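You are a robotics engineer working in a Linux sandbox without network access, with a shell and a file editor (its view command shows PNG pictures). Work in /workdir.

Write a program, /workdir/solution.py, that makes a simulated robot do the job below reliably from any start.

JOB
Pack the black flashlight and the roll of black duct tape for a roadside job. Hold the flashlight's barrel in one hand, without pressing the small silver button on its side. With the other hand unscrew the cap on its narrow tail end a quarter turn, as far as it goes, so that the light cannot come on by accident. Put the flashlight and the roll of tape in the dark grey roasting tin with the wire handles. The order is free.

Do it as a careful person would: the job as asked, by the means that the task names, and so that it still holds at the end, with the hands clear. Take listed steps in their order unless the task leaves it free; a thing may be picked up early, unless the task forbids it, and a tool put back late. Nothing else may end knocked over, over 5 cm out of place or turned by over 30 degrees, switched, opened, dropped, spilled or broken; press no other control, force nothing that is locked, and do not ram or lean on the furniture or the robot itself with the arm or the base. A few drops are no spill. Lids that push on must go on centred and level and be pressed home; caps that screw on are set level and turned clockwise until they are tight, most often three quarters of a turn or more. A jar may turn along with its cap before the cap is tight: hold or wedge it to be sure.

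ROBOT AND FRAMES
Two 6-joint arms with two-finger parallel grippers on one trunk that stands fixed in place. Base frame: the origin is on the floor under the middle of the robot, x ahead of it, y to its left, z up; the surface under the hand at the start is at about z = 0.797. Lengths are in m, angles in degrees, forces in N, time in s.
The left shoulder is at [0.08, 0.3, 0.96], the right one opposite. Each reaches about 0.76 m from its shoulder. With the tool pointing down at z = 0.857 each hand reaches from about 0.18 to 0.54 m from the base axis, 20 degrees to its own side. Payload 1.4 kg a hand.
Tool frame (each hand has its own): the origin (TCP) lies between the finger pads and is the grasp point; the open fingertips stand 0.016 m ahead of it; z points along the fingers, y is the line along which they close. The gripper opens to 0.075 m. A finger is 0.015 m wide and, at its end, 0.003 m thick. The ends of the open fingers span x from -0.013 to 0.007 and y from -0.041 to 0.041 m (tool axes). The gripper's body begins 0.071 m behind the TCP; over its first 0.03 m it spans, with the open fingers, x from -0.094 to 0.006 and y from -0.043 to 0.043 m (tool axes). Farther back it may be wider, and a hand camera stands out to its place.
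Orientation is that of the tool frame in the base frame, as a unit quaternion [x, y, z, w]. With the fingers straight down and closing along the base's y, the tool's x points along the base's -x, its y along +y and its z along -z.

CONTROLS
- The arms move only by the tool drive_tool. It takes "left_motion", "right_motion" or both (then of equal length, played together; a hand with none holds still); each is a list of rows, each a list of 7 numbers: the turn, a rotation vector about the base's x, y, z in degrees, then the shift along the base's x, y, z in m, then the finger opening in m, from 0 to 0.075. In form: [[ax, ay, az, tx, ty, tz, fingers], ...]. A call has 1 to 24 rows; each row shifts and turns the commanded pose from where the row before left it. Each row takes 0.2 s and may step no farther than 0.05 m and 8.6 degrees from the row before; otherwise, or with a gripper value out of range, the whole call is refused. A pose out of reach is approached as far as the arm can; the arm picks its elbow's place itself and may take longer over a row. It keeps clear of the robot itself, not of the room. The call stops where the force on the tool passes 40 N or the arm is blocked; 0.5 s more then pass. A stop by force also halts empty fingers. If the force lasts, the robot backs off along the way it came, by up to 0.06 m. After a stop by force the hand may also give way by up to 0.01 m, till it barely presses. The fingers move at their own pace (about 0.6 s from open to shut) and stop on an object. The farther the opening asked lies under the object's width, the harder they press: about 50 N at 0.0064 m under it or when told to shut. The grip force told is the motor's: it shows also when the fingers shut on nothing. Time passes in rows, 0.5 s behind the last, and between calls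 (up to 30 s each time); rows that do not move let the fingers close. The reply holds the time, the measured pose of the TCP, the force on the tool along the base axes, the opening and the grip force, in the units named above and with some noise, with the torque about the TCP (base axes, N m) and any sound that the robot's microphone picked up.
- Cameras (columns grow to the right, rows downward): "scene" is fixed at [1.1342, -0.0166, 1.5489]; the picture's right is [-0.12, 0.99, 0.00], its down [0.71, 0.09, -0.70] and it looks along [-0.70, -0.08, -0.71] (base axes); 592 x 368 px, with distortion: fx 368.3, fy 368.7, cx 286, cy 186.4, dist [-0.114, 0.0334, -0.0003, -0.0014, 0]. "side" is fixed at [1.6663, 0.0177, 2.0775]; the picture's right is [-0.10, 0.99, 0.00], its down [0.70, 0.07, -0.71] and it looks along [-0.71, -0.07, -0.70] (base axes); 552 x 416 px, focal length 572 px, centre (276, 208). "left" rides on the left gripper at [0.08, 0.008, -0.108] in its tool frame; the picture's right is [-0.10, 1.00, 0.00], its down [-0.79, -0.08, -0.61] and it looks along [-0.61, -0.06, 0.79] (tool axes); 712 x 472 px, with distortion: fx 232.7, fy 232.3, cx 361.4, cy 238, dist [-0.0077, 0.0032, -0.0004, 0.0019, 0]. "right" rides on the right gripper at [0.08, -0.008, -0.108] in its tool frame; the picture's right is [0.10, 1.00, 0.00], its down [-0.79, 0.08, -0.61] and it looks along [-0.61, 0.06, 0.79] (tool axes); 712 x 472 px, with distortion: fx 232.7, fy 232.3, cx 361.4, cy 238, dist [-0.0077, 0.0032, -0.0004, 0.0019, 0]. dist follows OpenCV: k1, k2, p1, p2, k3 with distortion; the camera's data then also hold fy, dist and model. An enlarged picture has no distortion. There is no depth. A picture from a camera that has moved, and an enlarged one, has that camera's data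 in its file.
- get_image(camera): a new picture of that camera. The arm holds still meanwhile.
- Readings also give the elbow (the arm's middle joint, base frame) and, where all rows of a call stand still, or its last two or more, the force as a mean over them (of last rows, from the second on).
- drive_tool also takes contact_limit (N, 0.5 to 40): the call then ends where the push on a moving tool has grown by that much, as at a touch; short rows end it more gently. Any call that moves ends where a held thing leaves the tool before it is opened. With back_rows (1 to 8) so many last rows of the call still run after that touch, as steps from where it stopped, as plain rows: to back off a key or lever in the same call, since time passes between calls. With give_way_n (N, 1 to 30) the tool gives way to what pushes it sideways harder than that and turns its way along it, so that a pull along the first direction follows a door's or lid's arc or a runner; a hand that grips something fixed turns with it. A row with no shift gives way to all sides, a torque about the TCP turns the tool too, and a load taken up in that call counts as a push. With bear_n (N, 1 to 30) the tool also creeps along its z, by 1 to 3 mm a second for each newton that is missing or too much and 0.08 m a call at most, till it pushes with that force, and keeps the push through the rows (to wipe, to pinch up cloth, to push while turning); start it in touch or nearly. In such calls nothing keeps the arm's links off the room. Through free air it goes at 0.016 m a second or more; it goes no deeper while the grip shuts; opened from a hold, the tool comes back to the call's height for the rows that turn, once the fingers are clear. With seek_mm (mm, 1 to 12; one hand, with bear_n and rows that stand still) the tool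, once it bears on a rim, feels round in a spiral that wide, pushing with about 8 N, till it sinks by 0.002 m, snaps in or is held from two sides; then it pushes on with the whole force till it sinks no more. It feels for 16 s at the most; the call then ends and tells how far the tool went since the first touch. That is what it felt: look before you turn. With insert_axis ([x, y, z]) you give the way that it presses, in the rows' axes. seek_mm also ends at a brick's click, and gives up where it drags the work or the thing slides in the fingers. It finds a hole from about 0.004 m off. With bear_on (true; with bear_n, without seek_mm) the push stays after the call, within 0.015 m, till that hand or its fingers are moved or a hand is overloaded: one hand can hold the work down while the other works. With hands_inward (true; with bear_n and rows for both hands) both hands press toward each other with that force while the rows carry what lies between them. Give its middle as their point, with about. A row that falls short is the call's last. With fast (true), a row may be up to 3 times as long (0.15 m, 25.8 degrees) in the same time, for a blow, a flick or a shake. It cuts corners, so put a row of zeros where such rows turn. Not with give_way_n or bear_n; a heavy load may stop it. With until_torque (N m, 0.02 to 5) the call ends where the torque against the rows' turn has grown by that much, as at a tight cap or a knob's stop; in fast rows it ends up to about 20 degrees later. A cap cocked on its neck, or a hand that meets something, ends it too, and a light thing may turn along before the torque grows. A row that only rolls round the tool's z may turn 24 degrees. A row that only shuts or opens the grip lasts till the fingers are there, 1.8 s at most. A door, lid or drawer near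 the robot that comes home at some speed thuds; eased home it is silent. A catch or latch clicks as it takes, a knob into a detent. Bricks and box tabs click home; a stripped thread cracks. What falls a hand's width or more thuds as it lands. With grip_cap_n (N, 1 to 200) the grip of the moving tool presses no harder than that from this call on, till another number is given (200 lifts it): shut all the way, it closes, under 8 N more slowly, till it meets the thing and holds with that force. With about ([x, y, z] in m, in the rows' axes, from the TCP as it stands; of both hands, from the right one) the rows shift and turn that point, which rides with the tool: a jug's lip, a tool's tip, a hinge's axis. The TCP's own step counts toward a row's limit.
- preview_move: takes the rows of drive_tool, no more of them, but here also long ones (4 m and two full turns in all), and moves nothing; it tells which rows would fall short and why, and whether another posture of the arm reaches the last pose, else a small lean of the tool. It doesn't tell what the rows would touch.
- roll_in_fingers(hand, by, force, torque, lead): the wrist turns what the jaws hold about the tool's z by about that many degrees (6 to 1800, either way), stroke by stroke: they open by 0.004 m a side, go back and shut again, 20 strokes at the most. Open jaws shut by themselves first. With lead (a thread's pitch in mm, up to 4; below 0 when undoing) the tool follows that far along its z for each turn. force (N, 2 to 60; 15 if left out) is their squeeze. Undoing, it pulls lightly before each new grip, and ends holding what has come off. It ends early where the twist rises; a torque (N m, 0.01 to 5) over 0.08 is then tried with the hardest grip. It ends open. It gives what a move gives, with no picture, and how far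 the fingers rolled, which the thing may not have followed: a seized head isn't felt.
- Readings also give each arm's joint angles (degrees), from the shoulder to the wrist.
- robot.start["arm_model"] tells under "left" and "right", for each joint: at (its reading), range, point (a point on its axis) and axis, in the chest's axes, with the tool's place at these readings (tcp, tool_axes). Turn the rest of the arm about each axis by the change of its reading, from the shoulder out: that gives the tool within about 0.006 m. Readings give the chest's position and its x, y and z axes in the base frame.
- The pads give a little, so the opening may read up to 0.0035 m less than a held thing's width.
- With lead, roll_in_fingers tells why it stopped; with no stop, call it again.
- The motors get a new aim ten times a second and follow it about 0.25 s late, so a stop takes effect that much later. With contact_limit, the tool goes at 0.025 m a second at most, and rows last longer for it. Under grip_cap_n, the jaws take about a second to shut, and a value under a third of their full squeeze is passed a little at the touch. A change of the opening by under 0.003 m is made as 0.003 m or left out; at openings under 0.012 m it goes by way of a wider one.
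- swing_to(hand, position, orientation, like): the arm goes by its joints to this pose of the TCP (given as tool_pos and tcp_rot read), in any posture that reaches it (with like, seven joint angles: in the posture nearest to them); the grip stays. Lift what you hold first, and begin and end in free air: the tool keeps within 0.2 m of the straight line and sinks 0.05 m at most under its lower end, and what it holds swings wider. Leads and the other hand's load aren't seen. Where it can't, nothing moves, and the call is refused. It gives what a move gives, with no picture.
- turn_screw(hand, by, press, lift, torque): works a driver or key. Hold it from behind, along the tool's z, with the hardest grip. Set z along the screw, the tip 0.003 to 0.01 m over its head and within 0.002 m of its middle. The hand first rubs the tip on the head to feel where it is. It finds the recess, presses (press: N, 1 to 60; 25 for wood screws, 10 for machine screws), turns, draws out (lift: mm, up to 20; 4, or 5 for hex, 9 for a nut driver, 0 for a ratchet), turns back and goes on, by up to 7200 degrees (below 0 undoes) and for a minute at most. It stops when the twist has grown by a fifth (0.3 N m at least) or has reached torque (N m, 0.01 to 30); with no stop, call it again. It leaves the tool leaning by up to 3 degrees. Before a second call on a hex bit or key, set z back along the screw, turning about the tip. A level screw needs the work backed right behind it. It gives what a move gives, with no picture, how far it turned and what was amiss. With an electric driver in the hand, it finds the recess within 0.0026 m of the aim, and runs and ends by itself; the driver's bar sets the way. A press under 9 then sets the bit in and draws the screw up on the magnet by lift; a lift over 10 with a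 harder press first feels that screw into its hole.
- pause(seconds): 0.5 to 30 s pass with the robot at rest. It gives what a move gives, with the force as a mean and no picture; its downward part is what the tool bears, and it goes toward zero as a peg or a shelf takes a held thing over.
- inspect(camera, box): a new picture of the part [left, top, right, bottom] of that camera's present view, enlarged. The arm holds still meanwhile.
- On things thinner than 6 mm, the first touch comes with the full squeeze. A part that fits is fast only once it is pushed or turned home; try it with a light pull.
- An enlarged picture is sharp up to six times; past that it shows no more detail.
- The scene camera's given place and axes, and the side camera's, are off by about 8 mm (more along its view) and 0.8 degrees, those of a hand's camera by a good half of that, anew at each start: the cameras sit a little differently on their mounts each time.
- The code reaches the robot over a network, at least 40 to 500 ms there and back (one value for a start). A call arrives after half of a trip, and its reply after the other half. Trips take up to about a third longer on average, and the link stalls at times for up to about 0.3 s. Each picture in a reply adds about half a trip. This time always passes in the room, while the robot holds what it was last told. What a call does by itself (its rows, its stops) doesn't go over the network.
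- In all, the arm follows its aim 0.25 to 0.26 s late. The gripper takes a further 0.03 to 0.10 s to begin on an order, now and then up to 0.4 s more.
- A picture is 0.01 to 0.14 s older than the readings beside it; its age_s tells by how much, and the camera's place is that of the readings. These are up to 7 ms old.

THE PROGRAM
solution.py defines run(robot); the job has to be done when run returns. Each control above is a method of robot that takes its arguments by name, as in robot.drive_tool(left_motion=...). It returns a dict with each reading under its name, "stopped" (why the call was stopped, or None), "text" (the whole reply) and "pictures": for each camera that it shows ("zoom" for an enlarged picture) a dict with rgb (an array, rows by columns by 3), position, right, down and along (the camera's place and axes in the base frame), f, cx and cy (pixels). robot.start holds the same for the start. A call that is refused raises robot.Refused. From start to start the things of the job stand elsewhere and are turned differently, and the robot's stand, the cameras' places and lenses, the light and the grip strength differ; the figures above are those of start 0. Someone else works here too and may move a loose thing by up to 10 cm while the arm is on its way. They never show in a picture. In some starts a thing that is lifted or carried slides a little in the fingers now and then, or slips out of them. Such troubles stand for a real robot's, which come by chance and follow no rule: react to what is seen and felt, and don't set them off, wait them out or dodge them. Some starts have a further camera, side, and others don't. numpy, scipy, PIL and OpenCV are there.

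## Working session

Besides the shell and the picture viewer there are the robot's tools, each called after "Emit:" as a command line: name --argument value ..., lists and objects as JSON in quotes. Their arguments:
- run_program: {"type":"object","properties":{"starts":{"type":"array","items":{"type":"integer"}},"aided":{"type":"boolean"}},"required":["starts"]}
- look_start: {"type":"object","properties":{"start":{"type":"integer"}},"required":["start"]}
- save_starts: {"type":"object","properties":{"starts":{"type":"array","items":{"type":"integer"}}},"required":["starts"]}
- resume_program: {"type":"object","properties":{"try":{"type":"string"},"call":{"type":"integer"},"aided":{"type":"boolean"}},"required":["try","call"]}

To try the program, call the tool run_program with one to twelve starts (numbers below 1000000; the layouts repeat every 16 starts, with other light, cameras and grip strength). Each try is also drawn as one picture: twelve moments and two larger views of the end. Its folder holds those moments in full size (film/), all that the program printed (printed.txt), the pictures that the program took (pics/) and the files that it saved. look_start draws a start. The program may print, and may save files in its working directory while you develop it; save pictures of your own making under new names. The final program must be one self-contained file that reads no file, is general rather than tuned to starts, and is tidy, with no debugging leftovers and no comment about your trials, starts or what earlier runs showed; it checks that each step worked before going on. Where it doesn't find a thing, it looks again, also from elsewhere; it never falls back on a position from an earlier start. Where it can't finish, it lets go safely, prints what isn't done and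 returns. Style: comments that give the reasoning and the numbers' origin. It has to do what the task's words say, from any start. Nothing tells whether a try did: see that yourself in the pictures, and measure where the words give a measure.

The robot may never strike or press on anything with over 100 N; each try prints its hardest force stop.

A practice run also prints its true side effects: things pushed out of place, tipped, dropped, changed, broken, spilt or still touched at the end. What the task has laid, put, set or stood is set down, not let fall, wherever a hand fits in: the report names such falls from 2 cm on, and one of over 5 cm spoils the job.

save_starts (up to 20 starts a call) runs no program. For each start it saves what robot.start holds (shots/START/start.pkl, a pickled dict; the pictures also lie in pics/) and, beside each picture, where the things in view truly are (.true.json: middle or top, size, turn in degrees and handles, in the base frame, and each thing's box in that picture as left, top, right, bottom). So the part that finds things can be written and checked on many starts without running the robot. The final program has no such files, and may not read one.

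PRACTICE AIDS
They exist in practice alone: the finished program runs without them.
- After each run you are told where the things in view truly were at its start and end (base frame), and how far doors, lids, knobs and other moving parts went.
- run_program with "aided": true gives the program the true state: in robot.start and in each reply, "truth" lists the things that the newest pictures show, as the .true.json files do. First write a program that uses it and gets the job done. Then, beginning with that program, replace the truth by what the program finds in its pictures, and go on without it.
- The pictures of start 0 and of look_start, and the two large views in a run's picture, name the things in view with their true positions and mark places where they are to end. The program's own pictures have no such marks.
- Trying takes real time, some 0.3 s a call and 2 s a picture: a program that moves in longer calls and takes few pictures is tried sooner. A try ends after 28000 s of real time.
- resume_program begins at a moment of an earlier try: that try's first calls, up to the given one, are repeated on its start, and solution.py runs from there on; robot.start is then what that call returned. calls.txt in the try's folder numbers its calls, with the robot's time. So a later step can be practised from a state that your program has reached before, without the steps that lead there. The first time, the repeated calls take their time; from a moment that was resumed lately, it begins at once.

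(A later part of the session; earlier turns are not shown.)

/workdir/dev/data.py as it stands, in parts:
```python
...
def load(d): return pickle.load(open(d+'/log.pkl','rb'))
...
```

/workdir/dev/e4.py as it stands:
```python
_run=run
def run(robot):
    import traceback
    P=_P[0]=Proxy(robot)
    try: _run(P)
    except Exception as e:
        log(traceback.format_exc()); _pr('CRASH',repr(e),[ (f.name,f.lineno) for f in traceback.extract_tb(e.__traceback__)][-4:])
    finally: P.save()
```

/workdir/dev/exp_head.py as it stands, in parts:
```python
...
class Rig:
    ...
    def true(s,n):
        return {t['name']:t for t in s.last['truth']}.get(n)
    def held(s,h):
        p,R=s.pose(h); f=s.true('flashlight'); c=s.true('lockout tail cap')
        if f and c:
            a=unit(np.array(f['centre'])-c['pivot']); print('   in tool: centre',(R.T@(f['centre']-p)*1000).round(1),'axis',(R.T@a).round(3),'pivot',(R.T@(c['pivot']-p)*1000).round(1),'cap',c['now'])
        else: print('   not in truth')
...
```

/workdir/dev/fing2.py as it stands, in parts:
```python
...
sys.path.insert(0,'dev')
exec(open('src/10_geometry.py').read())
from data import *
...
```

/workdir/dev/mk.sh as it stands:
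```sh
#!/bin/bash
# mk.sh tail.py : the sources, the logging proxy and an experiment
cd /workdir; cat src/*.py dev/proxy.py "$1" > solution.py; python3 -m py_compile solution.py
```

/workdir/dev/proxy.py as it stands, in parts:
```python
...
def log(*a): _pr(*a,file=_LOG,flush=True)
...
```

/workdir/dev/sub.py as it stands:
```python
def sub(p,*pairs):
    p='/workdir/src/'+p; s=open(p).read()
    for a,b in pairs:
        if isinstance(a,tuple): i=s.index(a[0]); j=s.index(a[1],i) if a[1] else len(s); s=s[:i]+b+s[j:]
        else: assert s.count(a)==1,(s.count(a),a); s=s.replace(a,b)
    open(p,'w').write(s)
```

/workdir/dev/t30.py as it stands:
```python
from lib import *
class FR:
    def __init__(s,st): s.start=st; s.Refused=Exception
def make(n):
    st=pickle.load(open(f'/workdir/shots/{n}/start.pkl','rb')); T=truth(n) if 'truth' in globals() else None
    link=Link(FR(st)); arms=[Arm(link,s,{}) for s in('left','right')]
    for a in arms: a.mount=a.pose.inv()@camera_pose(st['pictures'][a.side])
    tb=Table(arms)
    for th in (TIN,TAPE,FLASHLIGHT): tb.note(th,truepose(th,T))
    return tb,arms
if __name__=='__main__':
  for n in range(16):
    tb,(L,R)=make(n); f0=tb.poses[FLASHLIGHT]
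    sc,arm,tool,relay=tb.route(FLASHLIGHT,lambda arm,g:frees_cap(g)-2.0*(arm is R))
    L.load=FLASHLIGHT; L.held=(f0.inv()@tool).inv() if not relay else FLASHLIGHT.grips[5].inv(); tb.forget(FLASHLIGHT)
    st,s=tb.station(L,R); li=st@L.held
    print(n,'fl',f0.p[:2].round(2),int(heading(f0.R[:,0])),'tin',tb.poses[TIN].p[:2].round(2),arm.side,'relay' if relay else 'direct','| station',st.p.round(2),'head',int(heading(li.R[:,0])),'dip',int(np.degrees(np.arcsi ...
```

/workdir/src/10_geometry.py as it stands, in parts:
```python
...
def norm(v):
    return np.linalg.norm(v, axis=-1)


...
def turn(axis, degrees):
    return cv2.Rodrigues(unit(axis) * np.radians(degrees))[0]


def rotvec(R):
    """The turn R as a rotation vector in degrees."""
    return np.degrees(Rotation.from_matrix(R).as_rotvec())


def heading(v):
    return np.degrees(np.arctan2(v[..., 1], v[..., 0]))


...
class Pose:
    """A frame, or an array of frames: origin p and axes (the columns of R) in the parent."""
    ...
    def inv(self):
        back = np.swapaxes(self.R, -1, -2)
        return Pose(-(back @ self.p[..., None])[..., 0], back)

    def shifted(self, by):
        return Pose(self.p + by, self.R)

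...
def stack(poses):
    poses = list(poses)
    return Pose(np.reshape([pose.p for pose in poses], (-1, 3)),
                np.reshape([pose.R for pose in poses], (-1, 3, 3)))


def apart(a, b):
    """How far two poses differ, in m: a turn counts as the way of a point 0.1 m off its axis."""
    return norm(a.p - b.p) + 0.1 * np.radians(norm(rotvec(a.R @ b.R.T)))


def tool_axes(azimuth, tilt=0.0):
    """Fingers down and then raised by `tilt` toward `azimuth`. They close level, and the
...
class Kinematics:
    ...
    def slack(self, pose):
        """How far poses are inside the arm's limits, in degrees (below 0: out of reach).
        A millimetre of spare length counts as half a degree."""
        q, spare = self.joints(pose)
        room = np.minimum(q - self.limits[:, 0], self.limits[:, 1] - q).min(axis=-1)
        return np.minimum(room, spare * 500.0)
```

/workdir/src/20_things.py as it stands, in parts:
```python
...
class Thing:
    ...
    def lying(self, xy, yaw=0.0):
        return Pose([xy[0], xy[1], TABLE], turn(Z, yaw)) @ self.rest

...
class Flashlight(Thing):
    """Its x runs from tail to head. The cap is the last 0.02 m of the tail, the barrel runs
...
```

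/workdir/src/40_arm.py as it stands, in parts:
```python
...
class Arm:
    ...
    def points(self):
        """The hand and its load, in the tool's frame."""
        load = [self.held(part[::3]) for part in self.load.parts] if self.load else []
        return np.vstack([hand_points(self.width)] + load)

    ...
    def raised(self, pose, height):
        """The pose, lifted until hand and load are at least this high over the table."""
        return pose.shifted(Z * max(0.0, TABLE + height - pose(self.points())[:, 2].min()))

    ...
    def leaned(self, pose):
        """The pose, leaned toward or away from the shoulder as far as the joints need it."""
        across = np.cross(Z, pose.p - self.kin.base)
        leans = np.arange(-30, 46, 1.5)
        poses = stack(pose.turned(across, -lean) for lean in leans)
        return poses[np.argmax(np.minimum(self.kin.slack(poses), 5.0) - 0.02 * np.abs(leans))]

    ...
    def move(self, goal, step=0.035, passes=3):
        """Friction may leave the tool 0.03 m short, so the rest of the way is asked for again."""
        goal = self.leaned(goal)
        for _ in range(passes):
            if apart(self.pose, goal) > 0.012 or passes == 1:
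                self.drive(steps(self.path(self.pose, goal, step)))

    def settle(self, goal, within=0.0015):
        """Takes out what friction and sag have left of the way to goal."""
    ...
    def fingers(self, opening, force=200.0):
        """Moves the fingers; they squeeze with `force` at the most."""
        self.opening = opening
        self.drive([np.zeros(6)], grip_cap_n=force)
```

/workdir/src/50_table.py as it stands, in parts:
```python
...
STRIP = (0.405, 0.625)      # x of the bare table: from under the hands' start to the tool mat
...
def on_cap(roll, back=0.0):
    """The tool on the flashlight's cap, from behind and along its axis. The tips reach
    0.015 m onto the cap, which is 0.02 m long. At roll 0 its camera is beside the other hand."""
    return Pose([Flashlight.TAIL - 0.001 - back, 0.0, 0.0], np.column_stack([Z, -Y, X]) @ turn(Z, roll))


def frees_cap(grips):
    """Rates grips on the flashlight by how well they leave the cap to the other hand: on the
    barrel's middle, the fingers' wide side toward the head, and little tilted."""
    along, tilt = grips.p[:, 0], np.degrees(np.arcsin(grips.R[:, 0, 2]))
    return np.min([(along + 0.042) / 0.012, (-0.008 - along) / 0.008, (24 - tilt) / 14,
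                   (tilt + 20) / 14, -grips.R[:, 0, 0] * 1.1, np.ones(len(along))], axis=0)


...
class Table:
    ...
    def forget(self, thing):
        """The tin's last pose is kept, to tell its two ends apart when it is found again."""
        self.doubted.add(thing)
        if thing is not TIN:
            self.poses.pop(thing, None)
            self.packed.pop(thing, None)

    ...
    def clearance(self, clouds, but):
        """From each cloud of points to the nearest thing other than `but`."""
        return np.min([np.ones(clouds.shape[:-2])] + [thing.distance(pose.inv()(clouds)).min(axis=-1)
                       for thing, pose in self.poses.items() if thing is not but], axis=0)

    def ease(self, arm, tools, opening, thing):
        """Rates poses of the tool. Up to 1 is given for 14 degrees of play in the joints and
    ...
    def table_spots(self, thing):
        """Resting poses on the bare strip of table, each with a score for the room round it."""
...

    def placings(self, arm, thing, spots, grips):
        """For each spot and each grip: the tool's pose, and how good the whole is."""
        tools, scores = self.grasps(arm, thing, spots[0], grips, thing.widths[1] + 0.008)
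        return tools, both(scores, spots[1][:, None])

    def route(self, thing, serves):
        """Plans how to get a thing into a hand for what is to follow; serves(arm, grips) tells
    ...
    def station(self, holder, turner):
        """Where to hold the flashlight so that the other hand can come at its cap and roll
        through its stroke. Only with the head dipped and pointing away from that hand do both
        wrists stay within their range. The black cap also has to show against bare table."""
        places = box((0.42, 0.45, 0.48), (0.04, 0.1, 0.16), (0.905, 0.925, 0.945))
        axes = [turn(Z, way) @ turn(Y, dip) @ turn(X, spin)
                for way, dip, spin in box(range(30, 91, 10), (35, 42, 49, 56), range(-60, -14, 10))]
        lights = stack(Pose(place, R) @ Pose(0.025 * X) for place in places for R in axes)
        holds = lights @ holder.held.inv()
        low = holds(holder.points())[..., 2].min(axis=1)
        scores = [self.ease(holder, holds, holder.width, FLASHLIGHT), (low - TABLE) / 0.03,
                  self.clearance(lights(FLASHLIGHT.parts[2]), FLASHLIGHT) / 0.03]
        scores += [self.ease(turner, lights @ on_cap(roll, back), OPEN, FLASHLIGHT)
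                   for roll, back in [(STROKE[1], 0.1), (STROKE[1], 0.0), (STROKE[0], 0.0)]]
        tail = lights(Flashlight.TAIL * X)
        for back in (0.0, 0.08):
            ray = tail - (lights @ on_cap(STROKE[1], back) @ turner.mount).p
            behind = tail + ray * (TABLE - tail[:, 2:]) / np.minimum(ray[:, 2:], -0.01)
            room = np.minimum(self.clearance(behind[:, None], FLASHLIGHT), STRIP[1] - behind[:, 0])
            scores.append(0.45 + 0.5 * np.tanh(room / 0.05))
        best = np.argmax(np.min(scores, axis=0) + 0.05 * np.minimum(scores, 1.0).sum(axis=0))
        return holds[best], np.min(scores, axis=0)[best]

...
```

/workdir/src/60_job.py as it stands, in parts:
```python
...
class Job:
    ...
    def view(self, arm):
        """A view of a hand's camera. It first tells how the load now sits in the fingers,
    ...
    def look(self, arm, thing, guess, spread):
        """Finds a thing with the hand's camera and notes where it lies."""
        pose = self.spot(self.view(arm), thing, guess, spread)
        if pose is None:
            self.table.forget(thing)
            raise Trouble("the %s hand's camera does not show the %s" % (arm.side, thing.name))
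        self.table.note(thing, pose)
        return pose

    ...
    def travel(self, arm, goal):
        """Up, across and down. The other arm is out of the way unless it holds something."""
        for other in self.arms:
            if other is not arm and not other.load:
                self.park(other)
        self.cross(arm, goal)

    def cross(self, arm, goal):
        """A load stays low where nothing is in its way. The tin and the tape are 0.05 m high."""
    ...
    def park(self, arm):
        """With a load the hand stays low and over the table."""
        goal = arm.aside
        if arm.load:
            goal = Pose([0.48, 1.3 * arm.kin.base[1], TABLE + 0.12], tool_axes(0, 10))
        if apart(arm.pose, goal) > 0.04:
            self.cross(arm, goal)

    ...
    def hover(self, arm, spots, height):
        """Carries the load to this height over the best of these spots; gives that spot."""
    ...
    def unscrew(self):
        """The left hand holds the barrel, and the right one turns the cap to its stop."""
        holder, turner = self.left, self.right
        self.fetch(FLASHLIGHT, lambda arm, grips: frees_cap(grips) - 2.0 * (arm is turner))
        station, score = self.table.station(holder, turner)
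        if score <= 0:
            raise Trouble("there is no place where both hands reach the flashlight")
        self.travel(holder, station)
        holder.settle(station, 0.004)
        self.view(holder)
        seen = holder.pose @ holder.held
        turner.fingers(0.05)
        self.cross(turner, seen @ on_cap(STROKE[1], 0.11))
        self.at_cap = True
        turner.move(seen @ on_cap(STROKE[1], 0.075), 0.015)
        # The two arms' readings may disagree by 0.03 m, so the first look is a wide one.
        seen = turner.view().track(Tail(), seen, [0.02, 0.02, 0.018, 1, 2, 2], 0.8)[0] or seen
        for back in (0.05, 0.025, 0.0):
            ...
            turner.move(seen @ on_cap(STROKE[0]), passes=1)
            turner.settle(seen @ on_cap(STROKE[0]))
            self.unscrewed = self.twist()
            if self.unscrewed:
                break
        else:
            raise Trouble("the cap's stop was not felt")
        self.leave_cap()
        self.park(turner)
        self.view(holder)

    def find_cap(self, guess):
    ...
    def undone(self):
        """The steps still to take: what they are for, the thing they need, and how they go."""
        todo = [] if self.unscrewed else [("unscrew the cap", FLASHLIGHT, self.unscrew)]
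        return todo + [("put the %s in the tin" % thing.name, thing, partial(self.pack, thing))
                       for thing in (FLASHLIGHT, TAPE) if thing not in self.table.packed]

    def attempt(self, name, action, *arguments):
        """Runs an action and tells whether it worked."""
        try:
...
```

```bash
cd /workdir; ls shots/0 shots/0/pics; python3 -c "
import json;d=json.load(open('shots/0/pics/000_scene.true.json'));print(type(d), (d if isinstance(d,list) else list(d))[:2])"
```

```text
shots/0:
pics
start.pkl

shots/0/pics:
000_left.json
000_left.png
000_left.true.json
000_right.json
000_right.png
000_right.true.json
000_scene.json
000_scene.png
000_scene.true.json
000_side.json
000_side.png
000_side.true.json
<class 'dict'> ['time_s', 'things']
```

```bash
cd /workdir/dev; sed -i "s#T=truth(n) if 'truth' in globals() else None#T={t['name']:t for f in sorted(glob.glob(f'/workdir/shots/{n}/pics/*.true.json')) for t in json.load(open(f))['things']}#" t30.py; python3 t30.py
```

```text
0 fl [0.47 0.14] -45 tin [ 0.48 -0.23] left direct | station [0.42 0.16 0.91] head 80 dip 42 z [ 0.23 -0.68 -0.7 ] score 0.79
1 fl [0.47 0.04] -45 tin [ 0.45 -0.25] left direct | station [0.42 0.04 0.93] head 50 dip 49 z [-0.14 -0.7  -0.7 ] score 0.80
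2 fl [0.52 0.19] -45 tin [ 0.56 -0.28] left direct | station [0.42 0.16 0.91] head 80 dip 42 z [ 0.23 -0.68 -0.7 ] score 0.79
3 fl [0.52 0.19] -45 tin [ 0.5  -0.13] left direct | station [0.42 0.16 0.91] head 80 dip 42 z [ 0.23 -0.68 -0.7 ] score 0.79
4 fl [0.47 0.14] -45 tin [ 0.47 -0.29] left direct | station [0.42 0.16 0.91] head 80 dip 42 z [ 0.23 -0.68 -0.7 ] score 0.79
5 fl [0.47 0.14] -45 tin [ 0.44 -0.18] left direct | station [0.42 0.16 0.91] head 80 dip 42 z [ 0.23 -0.68 -0.7 ] score 0.79
6 fl [0.47 0.14] -45 tin [ 0.47 -0.23] left direct | station [0.42 0.16 0.91] head 80 dip 42 z [ 0.23 -0.68 -0.7 ] score 0.79
7 fl [0.47 0.04] -45 tin [ 0.48 -0.24] left direct | station [0.42 0.04 0.93] head 50 dip 49 z [-0.14 -0.7  -0.7 ] score 0.80
8 fl [0.47 0.24] -45 tin [ 0.48 -0.19] left direct | station [0.42 0.16 0.91] head 80 dip 42 z [ 0.23 -0.68 -0.7 ] score 0.79
9 fl [0.52 0.19] -45 tin [ 0.52 -0.21] left direct | station [0.42 0.16 0.91] head 80 dip 42 z [ 0.23 -0.68 -0.7 ] score 0.79
10 fl [0.52 0.19] -45 tin [ 0.47 -0.18] left direct | station [0.42 0.16 0.91] head 80 dip 42 z [ 0.23 -0.68 -0.7 ] score 0.79
11 fl [0.52 0.19] -45 tin [ 0.53 -0.15] left direct | station [0.42 0.16 0.91] head 80 dip 42 z [ 0.23 -0.68 -0.7 ] score 0.79
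12 fl [0.52 0.24] -45 tin [ 0.52 -0.1 ] left direct | station [0.42 0.16 0.91] head 80 dip 42 z [ 0.23 -0.68 -0.7 ] score 0.79
13 fl [0.47 0.04] -45 tin [ 0.47 -0.31] left direct | station [0.42 0.04 0.93] head 50 dip 49 z [-0.14 -0.7  -0.7 ] score 0.80
14 fl [0.52 0.19] -45 tin [ 0.52 -0.03] left direct | station [0.42 0.16 0.91] head 80 dip 42 z [ 0.23 -0.68 -0.7 ] score 0.79
15 fl [0.52 0.19] -45 tin [ 0.52 -0.26] left direct | station [0.42 0.16 0.91] head 80 dip 42 z [ 0.23 -0.68 -0.7 ] score 0.79
```

```bash
cd /workdir/dev; cat > t31.py <<'E'
from t30 import *
def station(self, holder, turner, x):
    places = box((x,), (0.04, 0.1, 0.16,0.22), (0.905, 0.925, 0.945))
    axes = [turn(Z, way) @ turn(Y, dip) @ turn(X, spin)
            for way, dip, spin in box(range(20, 101, 10), (28,35, 42, 49, 56), range(-60, -4, 10))]
    lights = stack(Pose(place, R) @ Pose(0.025 * X) for place in places for R in axes)
    holds = lights @ holder.held.inv()
    low = holds(holder.points())[..., 2].min(axis=1)
    scores = [self.ease(holder, holds, holder.width, FLASHLIGHT), (low - TABLE) / 0.03,
              self.clearance(lights(FLASHLIGHT.parts[2]), FLASHLIGHT) / 0.03]
    scores += [self.ease(turner, lights @ on_cap(roll, back), OPEN, FLASHLIGHT)
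               for roll, back in [(STROKE[1], 0.1), (STROKE[1], 0.0), (STROKE[0], 0.0)]]
    tail = lights(Flashlight.TAIL * X); bs=[]
    for back in (0.0, 0.08):
        ray = tail - (lights @ on_cap(STROKE[1], back) @ turner.mount).p
        behind = tail + ray * (TABLE - tail[:, 2:]) / np.minimum(ray[:, 2:], -0.01)
        room = np.minimum(self.clearance(behind[:, None], FLASHLIGHT), STRIP[1] - behind[:, 0])
        scores.append(0.45 + 0.5 * np.tanh(room / 0.05)); bs.append(behind)
    best = np.argmax(np.min(scores, axis=0) + 0.05 * np.minimum(scores, 1.0).sum(axis=0))
    return holds[best], np.array(scores)[:,best],[b[best][:2] for b in bs]
for n in (0,1,2,12,14):
    tb,(L,R)=make(n); f0=tb.poses[FLASHLIGHT]
    sc,arm,tool,relay=tb.route(FLASHLIGHT,lambda arm,g:frees_cap(g)-2.0*(arm is R))
    L.load=FLASHLIGHT; L.held=(f0.inv()@tool).inv(); tb.forget(FLASHLIGHT)
    print(n,'tape',tb.poses[TAPE].p[:2].round(2),'grip',L.held.inv().p,int(np.degrees(np.arcsin(L.held.inv().R[0,2]))))
    for x in (0.42,0.45,0.48,0.51,0.54):
        st,s,b=station(tb,L,R,x); li=st@L.held
        print('  ',st.p.round(2),'head',int(heading(li.R[:,0])),'dip',int(np.degrees(np.arcsin(-li.R[2,0]))),'z',st.R[:,2].round(2),s.round(2),np.round(b,2).ravel())
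E
python3 t31.py
```

```text
0 tape [0.75 0.11] grip [-0.026  0.     0.001] 0
   [0.42 0.16 0.91] head 90 dip 42 z [ 0.17 -0.66 -0.73] [0.81 1.09 8.26 0.79 0.79 0.79 0.93 0.95] [0.52 0.19 0.49 0.22]
   [0.45 0.1  0.91] head 80 dip 42 z [ 0.06 -0.68 -0.73] [0.81 1.09 6.06 0.79 0.79 0.79 0.89 0.93] [0.56 0.12 0.53 0.15]
   [0.48 0.04 0.91] head 59 dip 49 z [-0.22 -0.73 -0.65] [0.78 0.88 3.74 0.82 0.82 0.82 0.82 0.88] [0.58 0.01 0.56 0.05]
   [0.51 0.04 0.91] head 70 dip 49 z [-0.09 -0.76 -0.65] [0.78 0.88 4.03 0.82 0.82 0.82 0.58 0.77] [0.61 0.02 0.59 0.06]
   [0.54 0.04 0.91] head 70 dip 49 z [-0.09 -0.76 -0.65] [0.31 0.88 3.85 0.82 0.82 0.36 0.29 0.53] [0.64 0.02 0.62 0.06]
1 tape [0.74 0.02] grip [-0.026 -0.     0.001] 7
   [0.42 0.1  0.93] head 80 dip 49 z [ 0.06 -0.68 -0.73] [0.81 1.55 6.86 0.82 0.82 0.82 0.92 0.94] [0.54 0.11 0.5  0.14]
   [0.45 0.04 0.93] head 59 dip 49 z [-0.18 -0.66 -0.73] [0.81 1.55 4.6  0.82 0.82 0.82 0.88 0.92] [0.56 0.01 0.54 0.05]
   [0.48 0.04 0.91] head 59 dip 49 z [-0.18 -0.66 -0.73] [0.81 0.88 4.59 0.82 0.82 0.82 0.83 0.89] [0.58 0.01 0.56 0.05]
   [0.51 0.04 0.91] head 70 dip 49 z [-0.06 -0.68 -0.73] [0.81 0.88 4.82 0.82 0.82 0.82 0.59 0.78] [0.61 0.02 0.59 0.06]
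   [0.54 0.04 0.91] head 70 dip 49 z [-0.06 -0.68 -0.73] [0.31 0.88 3.89 0.82 0.82 0.36 0.3  0.54] [0.64 0.02 0.62 0.06]
2 tape [0.74 0.19] grip [-0.026  0.     0.001] 0
   [0.42 0.16 0.91] head 90 dip 42 z [ 0.17 -0.66 -0.73] [0.81 1.09 8.1  0.79 0.79 0.79 0.93 0.95] [0.52 0.19 0.49 0.22]
   [0.45 0.1  0.91] head 80 dip 42 z [ 0.06 -0.68 -0.73] [0.81 1.09 6.71 0.79 0.79 0.79 0.89 0.93] [0.56 0.11 0.53 0.15]
   [0.48 0.04 0.91] head 59 dip 49 z [-0.22 -0.73 -0.65] [0.78 0.88 5.77 0.82 0.82 0.82 0.82 0.88] [0.58 0.01 0.56 0.05]
   [0.51 0.04 0.91] head 70 dip 49 z [-0.09 -0.76 -0.65] [0.78 0.88 5.08 0.82 0.82 0.82 0.59 0.78] [0.61 0.02 0.59 0.06]
   [0.54 0.04 0.91] head 70 dip 49 z [-0.09 -0.76 -0.65] [0.31 0.88 4.19 0.82 0.82 0.36 0.3  0.54] [0.64 0.02 0.62 0.06]
12 tape [0.72 0.15] grip [-0.026  0.     0.001] 0
   [0.42 0.16 0.91] head 90 dip 42 z [ 0.17 -0.66 -0.73] [0.81 1.09 6.54 0.79 0.79 0.79 0.93 0.95] [0.52 0.19 0.49 0.22]
   [0.45 0.1  0.91] head 80 dip 42 z [ 0.06 -0.68 -0.73] [0.81 1.09 4.49 0.79 0.79 0.79 0.89 0.93] [0.56 0.11 0.53 0.15]
   [0.48 0.1  0.91] head 70 dip 49 z [-0.09 -0.76 -0.65] [0.78 0.88 4.19 0.82 0.82 0.82 0.8  0.89] [0.58 0.08 0.56 0.12]
   [0.51 0.04 0.91] head 70 dip 49 z [-0.09 -0.76 -0.65] [0.78 0.88 2.17 0.82 0.82 0.82 0.59 0.77] [0.61 0.02 0.59 0.06]
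   [0.54 0.04 0.91] head 70 dip 49 z [-0.09 -0.76 -0.65] [0.31 0.88 2.15 0.82 0.82 0.35 0.3  0.54] [0.64 0.02 0.62 0.06]
14 tape [0.76 0.16] grip [-0.026  0.     0.001] 0
   [0.42 0.16 0.91] head 90 dip 42 z [ 0.17 -0.66 -0.73] [0.81 1.09 3.97 0.79 0.79 0.79 0.93 0.95] [0.52 0.19 0.49 0.22]
   [0.45 0.16 0.91] head 80 dip 42 z [ 0.06 -0.68 -0.73] [0.81 1.09 4.03 0.79 0.79 0.79 0.89 0.93] [0.56 0.18 0.53 0.21]
   [0.48 0.1  0.91] head 80 dip 42 z [ 0.06 -0.68 -0.73] [0.81 1.09 2.11 0.79 0.79 0.79 0.77 0.89] [0.59 0.12 0.56 0.15]
   [0.51 0.1  0.91] head 70 dip 42 z [-0.06 -0.68 -0.73] [0.81 1.09 2.11 0.79 0.79 0.79 0.52 0.72] [0.62 0.1  0.6  0.14]
   [0.54 0.1  0.91] head 70 dip 42 z [-0.06 -0.68 -0.73] [0.35 1.09 2.18 0.79 0.79 0.65 0.23 0.45] [0.65 0.1  0.63 0.14]
```

```bash
cd /workdir; for r in 022_start100 022_start101 022_start102 023_start105; do echo == $r; cat runs/$r/printed.txt; tail -1 runs/$r/calls.txt; done
```

```text
== 022_start100
Setback (unscrew the cap): the flashlight slipped out of the fingers.
The cap is at its stop, and the flashlight and the tape are in the tin.
283 395.3 s inspect
== 022_start101
Setback (put the tape in the tin): the tape slipped out of the fingers.
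The cap is at its stop, and the flashlight and the tape are in the tin.
272 474.3 s inspect
== 022_start102
Setback (put the tape in the tin): the tape did not come to rest where it should.
Setback (put the tape in the tin): the tape slipped out of the fingers.
The cap is at its stop, and the flashlight and the tape are in the tin.
274 395.6 s inspect
== 023_start105
Setback (unscrew the cap): the flashlight slipped out of the fingers.
Setback (unscrew the cap): the flashlight slipped out of the fingers.
Setback (put the tape in the tin): the tape slipped out of the fingers.
The cap is at its stop, and the flashlight and the tape are in the tin.
342 609.7 s inspect
```

View /workdir/runs/022_start102/film.png

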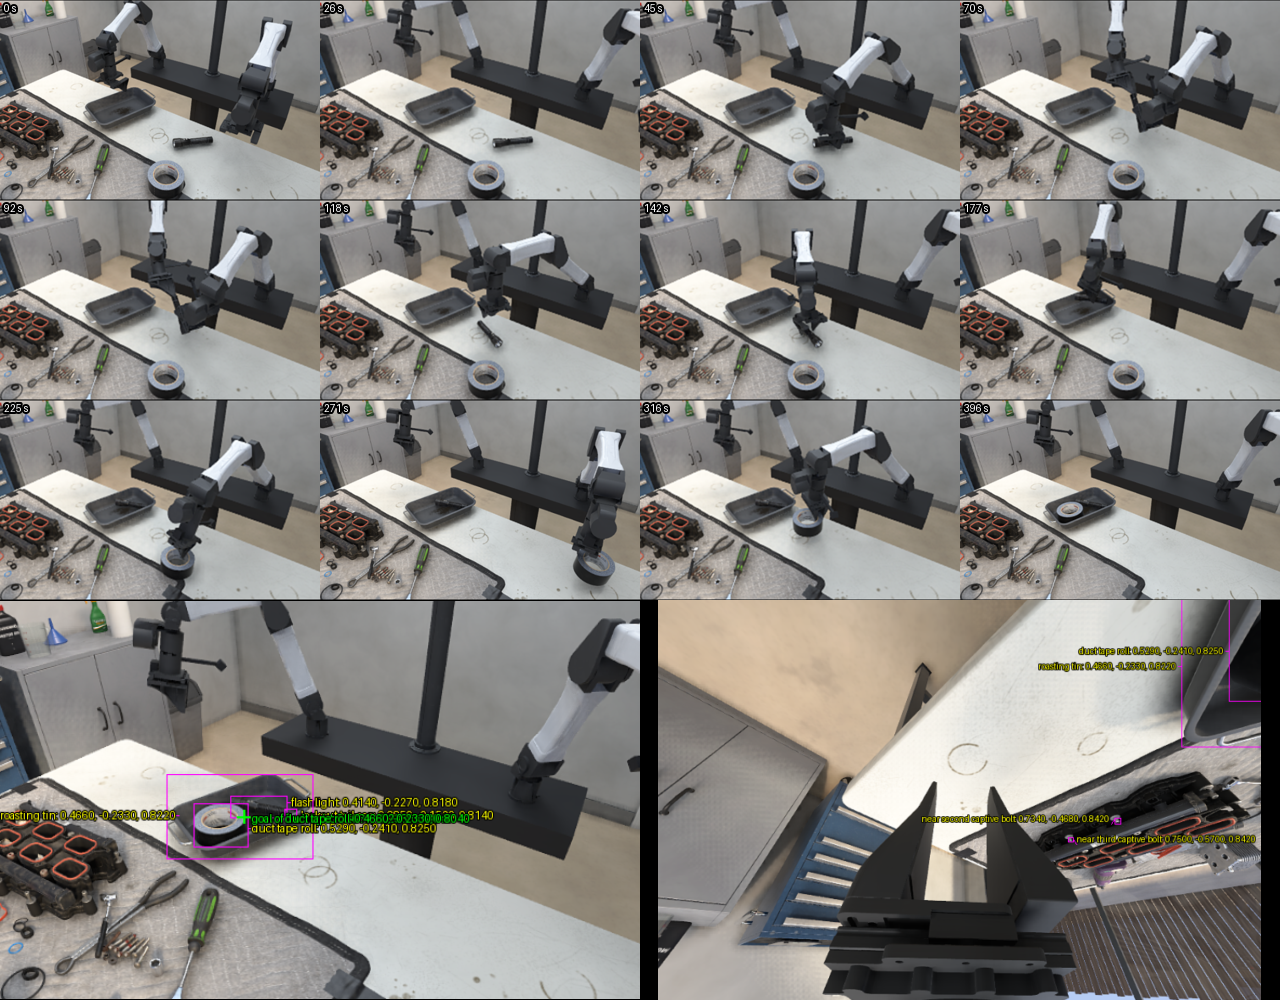

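```bash
cd /workdir; cat > dev/p1.py <<'E'
from sub import sub
sub('40_arm.py',
('''        """Friction may leave the tool 0.03 m short, so the rest of the way is asked for again."""
        goal = self.leaned(goal)
''','''        """Friction may leave the tool 0.03 m short, so the rest of the way is asked for again.
        A load goes at 0.07 m/s at the most: what falls rolls on at the speed of the hand."""
        goal, step = self.leaned(goal), min(step, 0.014) if self.load else step
'''))
sub('50_table.py',
('''        wrists stay within their range. The black cap also has to show against bare table."""
        places = box((0.42, 0.45, 0.48), (0.04, 0.1, 0.16), (0.905, 0.925, 0.945))
''','''        wrists stay within their range. The black cap also has to show against bare table,
        and the table's edge should be well away."""
        places = box((0.44, 0.46, 0.48), (0.04, 0.08, 0.12, 0.16), (0.905, 0.925, 0.945))
'''),
('''                  self.clearance(lights(FLASHLIGHT.parts[2]), FLASHLIGHT) / 0.03]
''','''                  self.clearance(lights(FLASHLIGHT.parts[2]), FLASHLIGHT) / 0.03,
                  (holds.p[:, 0] - STRIP[0]) / 0.09]
'''),
('''    def placings(self''','''    def spots_under(self, light):
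        """The flashlight's spots on the table, rated also by how near they come to this pose's
        heading, to its y and to the middle of the strip."""
        poses, room = self.table_spots(FLASHLIGHT)
        wanted = FLASHLIGHT.lying((np.mean(STRIP), light.p[1]), heading(light.R[:, 0]))
        return poses, room * np.exp(-apart(poses, wanted) / 0.1)

    def placings(self'''))
sub('10_geometry.py',('norm(rotvec(a.R @ b.R.T)))\n\n\ndef tool_axes','norm(rotvec(a.R @ b.R.T)))\n\n\ndef tool_axes'))
sub('60_job.py',
('''        self.travel(holder, station)
        holder.settle(station, 0.004)
''','''        # If it slips, it rolls to where the fingers point. So it is turned while it hangs level,
        # and only tilted where they then point away from the table's edge.
        under = self.table.spots_under(station @ holder.held)
        self.hover(holder, under, 0.045)
        self.cross(holder, station)
        holder.settle(station, 0.004)
'''),
('''        self.park(turner)
        self.view(holder)
''','''        self.hover(holder, under, 0.045)
        self.view(holder)
'''),
('''        self.table.forget(thing)
        arm.move(arm.raised(arm.pose, 0.04), 0.015)
''','''        self.table.forget(thing)
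        self.fallen.pop(thing, None)
        arm.move(arm.raised(arm.pose, 0.04), 0.015)
'''),
('''        """The steps still to take: what they are for, the thing they need, and how they go."""
        todo = [] if self.unscrewed else [("unscrew the cap", FLASHLIGHT, self.unscrew)]
        return todo + [("put the %s in the tin" % thing.name, thing, partial(self.pack, thing))
                       for thing in (FLASHLIGHT, TAPE) if thing not in self.table.packed]
''','''        """The steps still to take: what they are for, the thing they need, and how they go.
        What has fallen into the tin has not been put there, so it is laid anew."""
        todo = [] if self.unscrewed else [("unscrew the cap", FLASHLIGHT, self.unscrew)]
        return todo + [("put the %s in the tin" % thing.name, thing, partial(self.pack, thing))
                       for thing in (FLASHLIGHT, TAPE)
                       if thing not in self.table.packed or thing in self.fallen]
'''))
E
cd dev; python3 p1.py; python3 t30.py | cut -d'|' -f2 | sort | uniq -c; cat > t32.py <<'E'
from t30 import *
for n in range(16):
    tb,(L,R)=make(n); f0=tb.poses[FLASHLIGHT]
    sc,arm,tool,relay=tb.route(FLASHLIGHT,lambda arm,g:frees_cap(g)-2.0*(arm is R))
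    L.load=FLASHLIGHT; L.held=(f0.inv()@tool).inv(); tb.forget(FLASHLIGHT)
    st,s=tb.station(L,R); sp=tb.spots_under(st@L.held)
    tools,scores=tb.placings(L,FLASHLIGHT,sp,stack([L.held.inv()]))
    i=np.argmax(scores[:,0]*(1-0.3*norm(tools.p[:,0]-tool.p))); t=tools[:,0][i]; li=t@L.held
    print(n,st.p.round(2),int(heading((st@L.held).R[:,0])),'under',li.p.round(2),int(heading(li.R[:,0])),'%.2f'%scores[i,0],'slack %.0f'%L.kin.slack(t.shifted(0.045*Z)),'%.0f'%L.kin.slack(t.shifted(0.085*Z)))
E
python3 t32.py
```

```text
      5  station [0.48 0.04 0.91] head 49 dip 49 z [-0.19 -0.76 -0.62] score 0.72
      3  station [0.48 0.04 0.91] head 50 dip 49 z [-0.14 -0.7  -0.7 ] score 0.72
      4  station [0.48 0.04 0.91] head 50 dip 56 z [-0.24 -0.82 -0.53] score 0.71
      1  station [0.48 0.08 0.91] head 49 dip 49 z [-0.19 -0.76 -0.62] score 0.72
      1  station [0.48 0.08 0.91] head 59 dip 56 z [-0.09 -0.85 -0.53] score 0.69
      1  station [0.48 0.08 0.91] head 59 dip 56 z [-0.09 -0.85 -0.53] score 0.71
      1  station [0.48 0.12 0.91] head 59 dip 49 z [-0.06 -0.79 -0.62] score 0.66
0 [0.48 0.04 0.91] 50 under [0.5  0.08 0.81] 45 0.66 slack 11 2
1 [0.48 0.04 0.91] 50 under [0.5  0.06 0.81] 45 0.76 slack 10 3
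2 [0.48 0.04 0.91] 49 under [0.5  0.06 0.81] 59 0.67 slack 7 -4
3 [0.48 0.08 0.91] 59 under [0.5  0.16 0.81] 59 0.49 slack 21 13
4 [0.48 0.04 0.91] 49 under [0.5  0.06 0.81] 59 0.67 slack 7 -3
5 [0.48 0.04 0.91] 49 under [0.52 0.1  0.81] 45 0.53 slack 6 -8
6 [0.48 0.04 0.91] 50 under [0.5  0.06 0.81] 59 0.67 slack 7 -3
7 [0.48 0.04 0.91] 50 under [0.5  0.06 0.81] 45 0.76 slack 10 3
8 [0.48 0.04 0.91] 49 under [0.5  0.08 0.81] 45 0.61 slack 11 3
9 [0.48 0.04 0.91] 50 under [0.5  0.06 0.81] 59 0.67 slack 7 -4
10 [0.48 0.04 0.91] 49 under [0.5  0.1  0.81] 45 0.55 slack 15 6
11 [0.48 0.08 0.91] 59 under [0.48 0.12 0.81] 59 0.63 slack 22 14
12 [0.48 0.08 0.91] 49 under [0.52 0.12 0.81] 45 0.68 slack 9 1
13 [0.48 0.04 0.91] 50 under [0.5  0.06 0.81] 45 0.76 slack 10 3
14 [0.48 0.12 0.91] 59 under [0.52 0.2  0.81] 59 0.52 slack 19 10
15 [0.48 0.04 0.91] 50 under [0.5  0.06 0.81] 59 0.67 slack 7 -3
```

```bash
cd /workdir/dev; python3 - <<'E'
from sub import sub
sub('50_table.py',('range(-60, -14, 10))]','range(-50, 1, 10))]'))
E
python3 t30.py | cut -d'|' -f2 | sort | uniq -c; python3 t32.py
cat > e6.py <<'E'
# drops each thing once into the tin from its hover
_dropped=set(); _aim0=Job.aim
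def _aim3(self,arm,inside):
    if arm.load not in _dropped:
        _dropped.add(arm.load); log('DROP',arm.load.name); arm.fingers(0.05); arm.fingers(0.0)
    return _aim0(self,arm,inside)
Job.aim=_aim3
E
cat e4.py >> e6.py; cd ..; dev/mk.sh dev/e6.py
```

```text
      9  station [0.48 0.04 0.91] head 80 dip 42 z [-0.12 -0.66 -0.74] score 0.79
      3  station [0.48 0.04 0.93] head 80 dip 49 z [-0.12 -0.66 -0.74] score 0.82
      2  station [0.48 0.08 0.91] head 80 dip 42 z [-0.12 -0.66 -0.74] score 0.79
      2  station [0.48 0.12 0.91] head 80 dip 42 z [-0.12 -0.66 -0.74] score 0.79
0 [0.48 0.04 0.91] 80 under [0.5  0.08 0.81] 75 0.70 slack 13 3
1 [0.48 0.04 0.93] 80 under [0.5  0.08 0.81] 75 0.67 slack 9 -3
2 [0.48 0.04 0.91] 80 under [0.5  0.06 0.81] 75 0.76 slack 8 -2
3 [0.48 0.12 0.91] 80 under [0.52 0.18 0.81] 75 0.60 slack 18 9
4 [0.48 0.04 0.91] 80 under [0.5  0.06 0.81] 75 0.76 slack 8 -2
5 [0.48 0.04 0.91] 80 under [0.52 0.12 0.81] 75 0.49 slack 11 2
6 [0.48 0.04 0.91] 80 under [0.5  0.06 0.81] 75 0.76 slack 8 -2
7 [0.48 0.04 0.93] 80 under [0.5  0.08 0.81] 75 0.67 slack 9 -3
8 [0.48 0.04 0.91] 80 under [0.52 0.12 0.81] 75 0.49 slack 11 2
9 [0.48 0.04 0.91] 80 under [0.5  0.06 0.81] 75 0.76 slack 8 -2
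10 [0.48 0.04 0.91] 80 under [0.52 0.12 0.81] 75 0.49 slack 11 2
11 [0.48 0.08 0.91] 80 under [0.52 0.16 0.81] 75 0.49 slack 16 7
12 [0.48 0.08 0.91] 80 under [0.52 0.14 0.81] 75 0.60 slack 14 5
13 [0.48 0.04 0.93] 80 under [0.5  0.08 0.81] 75 0.67 slack 9 -3
14 [0.48 0.12 0.91] 80 under [0.52 0.2  0.81] 75 0.49 slack 19 10
15 [0.48 0.04 0.91] 80 under [0.5  0.06 0.81] 75 0.76 slack 8 -2
```

Emit:
run_program --starts '[108,3,14]' --aided true

```text
start 108: the program ran to its end; ended at 1261 s after 633 calls; force stops 0; side effects: flashlight was dropped, not set down; duct tape was dropped, not set down; flashlight was let fall 7 cm into its place; duct tape roll was let fall 7 cm into its place; picture: runs/030_start108/film.png
truly, at the start (base frame, m): flashlight middle [0.522, 0.238, 0.814], turned 45.0 degrees; lockout tail cap middle [0.466, 0.294, 0.81], turned to -0.0 degrees (shut 0.0, open 90.0); roasting tin middle [0.521, -0.101, 0.822], turned -179.0 degrees; duct tape roll middle [0.72, 0.15, 0.824], turned -90.0 degrees; near second captive bolt middle [0.784, -0.368, 0.842], slid to -0.0 (shut 0.0, open 0.01); near left captive bolt middle [0.792, -0.227, 0.847], slid to -0.0 (shut 0.0, open 0.01); rail bolt middle [0.82, -0.347, 0.853], turned -90.0 degrees; steel parts dish middle [0.79, 0.46, 0.818], turned -90.0 degrees; port gasket middle [0.831, -0.288, 0.869], turned -90.0 degrees
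truly, at the end (base frame, m): flashlight middle [0.435, -0.113, 0.818], turned 16.0 degrees; lockout tail cap middle [0.413, -0.037, 0.814], turned to 89.9 degrees (shut 0.0, open 90.0); roasting tin middle [0.521, -0.101, 0.822], turned -179.0 degrees; duct tape roll middle [0.587, -0.08, 0.825], turned 150.0 degrees
truly, parts that move: lockout tail cap turns from 0 (shut) to 90 (open) degrees: -0 at the start, -0 to 90 on the way, 89.9 at the end; near second captive bolt slides from 0 (shut) to 10 (open) mm: -0 at the start, -0 to -0 on the way, -0 at the end; near left captive bolt slides from 0 (shut) to 10 (open) mm: -0 at the start, -0 to -0 on the way, -0 at the end; flashlight button slides from 0 (shut) to 2 (open) mm: -0 at the start, -0 to -0 on the way, -0 at the end; pliers handle turns from 0 (shut) to 22 (open) degrees: -0 at the start, -0 to -0 on the way, -0 at the end; swivel drive turns from -10 (shut) to 115 (open) degrees: 0 at the start, 0 to 0 on the way, 0 at the end; far left captive bolt slides from 0 (shut) to 10 (open) mm: -0 at the start, -0 to -0 on the way, -0 at the end; near third captive bolt slides from 0 (shut) to 10 (open) mm: -0 at the start, -0 to -0 on the way, -0 at the end
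Setback (unscrew the cap): the flashlight slipped out of the fingers.
Setback (put the flashlight in the tin): the flashlight slipped out of the fingers.
Setback (put the flashlight in the tin): the flashlight slipped out of the fingers.
Setback (put the flashlight in the tin): the flashlight is nowhere to be seen.
Setback (put the flashlight in the tin): the flashlight is nowhere to be seen.
Setback (put the tape in the tin): the tape slipped out of the fingers.
The cap is at its stop, and the flashlight and the tape are in the tin.

start 3: the program ran to its end; ended at 2768 s after 1086 calls; force stops 0; side effects: flashlight was dropped, not set down; flashlight was let fall 7 cm into its place; picture: runs/030_start3/film.png
truly, at the start (base frame, m): flashlight middle [0.522, 0.188, 0.814], turned 45.0 degrees; lockout tail cap middle [0.466, 0.244, 0.81], turned to -0.0 degrees (shut 0.0, open 90.0); roasting tin middle [0.504, -0.13, 0.822], turned 93.0 degrees; duct tape roll middle [0.72, 0.1, 0.824], turned -90.0 degrees; near left captive bolt middle [0.792, -0.277, 0.847], slid to -0.0 (shut 0.0, open 0.01); near second captive bolt middle [0.784, -0.418, 0.842], slid to -0.0 (shut 0.0, open 0.01); steel parts dish middle [0.79, 0.41, 0.818], turned -90.0 degrees; port gasket middle [0.831, -0.338, 0.869], turned -90.0 degrees
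truly, at the end (base frame, m): flashlight middle [0.502, -0.095, 0.818], turned 56.0 degrees; lockout tail cap middle [0.437, -0.047, 0.814], turned to 89.7 degrees (shut 0.0, open 90.0); roasting tin middle [0.504, -0.129, 0.822], turned 93.0 degrees; duct tape roll middle [0.494, -0.191, 0.825], turned 174.0 degrees
truly, parts that move: lockout tail cap turns from 0 (shut) to 90 (open) degrees: -0 at the start, -0 to 90 on the way, 89.7 at the end; near left captive bolt slides from 0 (shut) to 10 (open) mm: -0 at the start, -0 to -0 on the way, -0 at the end; near second captive bolt slides from 0 (shut) to 10 (open) mm: -0 at the start, -0 to -0 on the way, -0 at the end; flashlight button slides from 0 (shut) to 2 (open) mm: -0 at the start, -0 to -0 on the way, -0 at the end; pliers handle turns from 0 (shut) to 22 (open) degrees: -0 at the start, -0 to -0 on the way, -0 at the end; swivel drive turns from -10 (shut) to 115 (open) degrees: 0 at the start, 0 to 0 on the way, 0 at the end; swivel block turns from -40 (shut) to 40 (open) degrees: -0 at the start, -0 to -0 on the way, -0 at the end; far left captive bolt slides from 0 (shut) to 10 (open) mm: -0 at the start, -0 to -0 on the way, -0 at the end
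Setback (put the flashlight in the tin): the flashlight slipped out of the fingers.
Setback (put the flashlight in the tin): no hand can take the flashlight where it has to go.
Setback (put the flashlight in the tin): the right hand's camera does not show the flashlight.
Setback (put the flashlight in the tin): no hand can take the flashlight where it has to go.
Setback (put the flashlight in the tin): the right hand's camera does not show the flashlight.
Setback (put the flashlight in the tin): no hand can take the flashlight where it has to go.
Setback (put the flashlight in the tin): the right hand's camera does not show the flashlight.
Setback (put the flashlight in the tin): no hand can take the flashlight where it has to go.
Setback (put the tape in the tin): the tape slipped out of the fingers.
Setback (put the tape in the tin): the tape did not come to rest where it should.
Setback (put the tape in the tin): the tape did not come to rest where it should.
Setback (put the tape in the tin): the tape did not come to rest where it should.
Not done: put the flashlight in the tin.

start 14: the program ran to its end; ended at 984 s after 423 calls; force stops 0; side effects: flashlight was dropped, not set down; duct tape was dropped, not set down; flashlight was let fall 7 cm into its place; duct tape roll was let fall 6 cm into its place; picture: runs/030_start14/film.png
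truly, at the start (base frame, m): flashlight middle [0.522, 0.188, 0.814], turned 45.0 degrees; lockout tail cap middle [0.466, 0.244, 0.81], turned to 0.0 degrees (shut 0.0, open 90.0); roasting tin middle [0.518, -0.033, 0.822], turned 176.0 degrees; duct tape roll middle [0.755, 0.165, 0.824], turned 71.0 degrees; flashlight button middle [0.535, 0.175, 0.831], slid to -0.0 (shut 0.0, open 0.002); near left captive bolt middle [0.792, -0.277, 0.847], slid to -0.0 (shut 0.0, open 0.01); steel parts dish middle [0.79, 0.41, 0.818], turned -90.0 degrees; rail bolt middle [0.82, -0.397, 0.853], turned -90.0 degrees; port gasket middle [0.831, -0.338, 0.869], turned -90.0 degrees
truly, at the end (base frame, m): flashlight middle [0.45, -0.039, 0.818], turned 30.0 degrees; lockout tail cap middle [0.416, 0.034, 0.814], turned to 89.9 degrees (shut 0.0, open 90.0); roasting tin middle [0.518, -0.033, 0.822], turned 176.0 degrees; duct tape roll middle [0.54, -0.044, 0.825], turned -9.0 degrees
truly, parts that move: lockout tail cap turns from 0 (shut) to 90 (open) degrees: 0 at the start, 0 to 90 on the way, 89.9 at the end; flashlight button slides from 0 (shut) to 2 (open) mm: -0 at the start, -0 to -0 on the way, -0 at the end; near left captive bolt slides from 0 (shut) to 10 (open) mm: -0 at the start, -0 to -0 on the way, -0 at the end; pliers handle turns from 0 (shut) to 22 (open) degrees: -0 at the start, -0 to -0 on the way, -0 at the end; swivel block turns from -40 (shut) to 40 (open) degrees: -0 at the start, -0 to -0 on the way, -0 at the end; swivel drive turns from -10 (shut) to 115 (open) degrees: 0 at the start, 0 to 0 on the way, 0 at the end; far left captive bolt slides from 0 (shut) to 10 (open) mm: -0 at the start, -0 to -0 on the way, -0 at the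 end; near second captive bolt slides from 0 (shut) to 10 (open) mm: -0 at the start, -0 to -0 on the way, -0 at the end
Setback (put the flashlight in the tin): the flashlight slipped out of the fingers.
Setback (put the flashlight in the tin): the fingers did not close on the flashlight.
Setback (put the flashlight in the tin): the flashlight is nowhere to be seen.
Setback (put the flashlight in the tin): no hand can take the flashlight where it has to go.
Setback (put the flashlight in the tin): no hand can take the flashlight where it has to go.
Setback (put the flashlight in the tin): no hand can take the flashlight where it has to go.
Setback (put the flashlight in the tin): no hand can take the flashlight where it has to go.
Setback (put the flashlight in the tin): no hand can take the flashlight where it has to go.
Setback (put the tape in the tin): the tape slipped out of the fingers.
Not done: put the flashlight in the tin.
```

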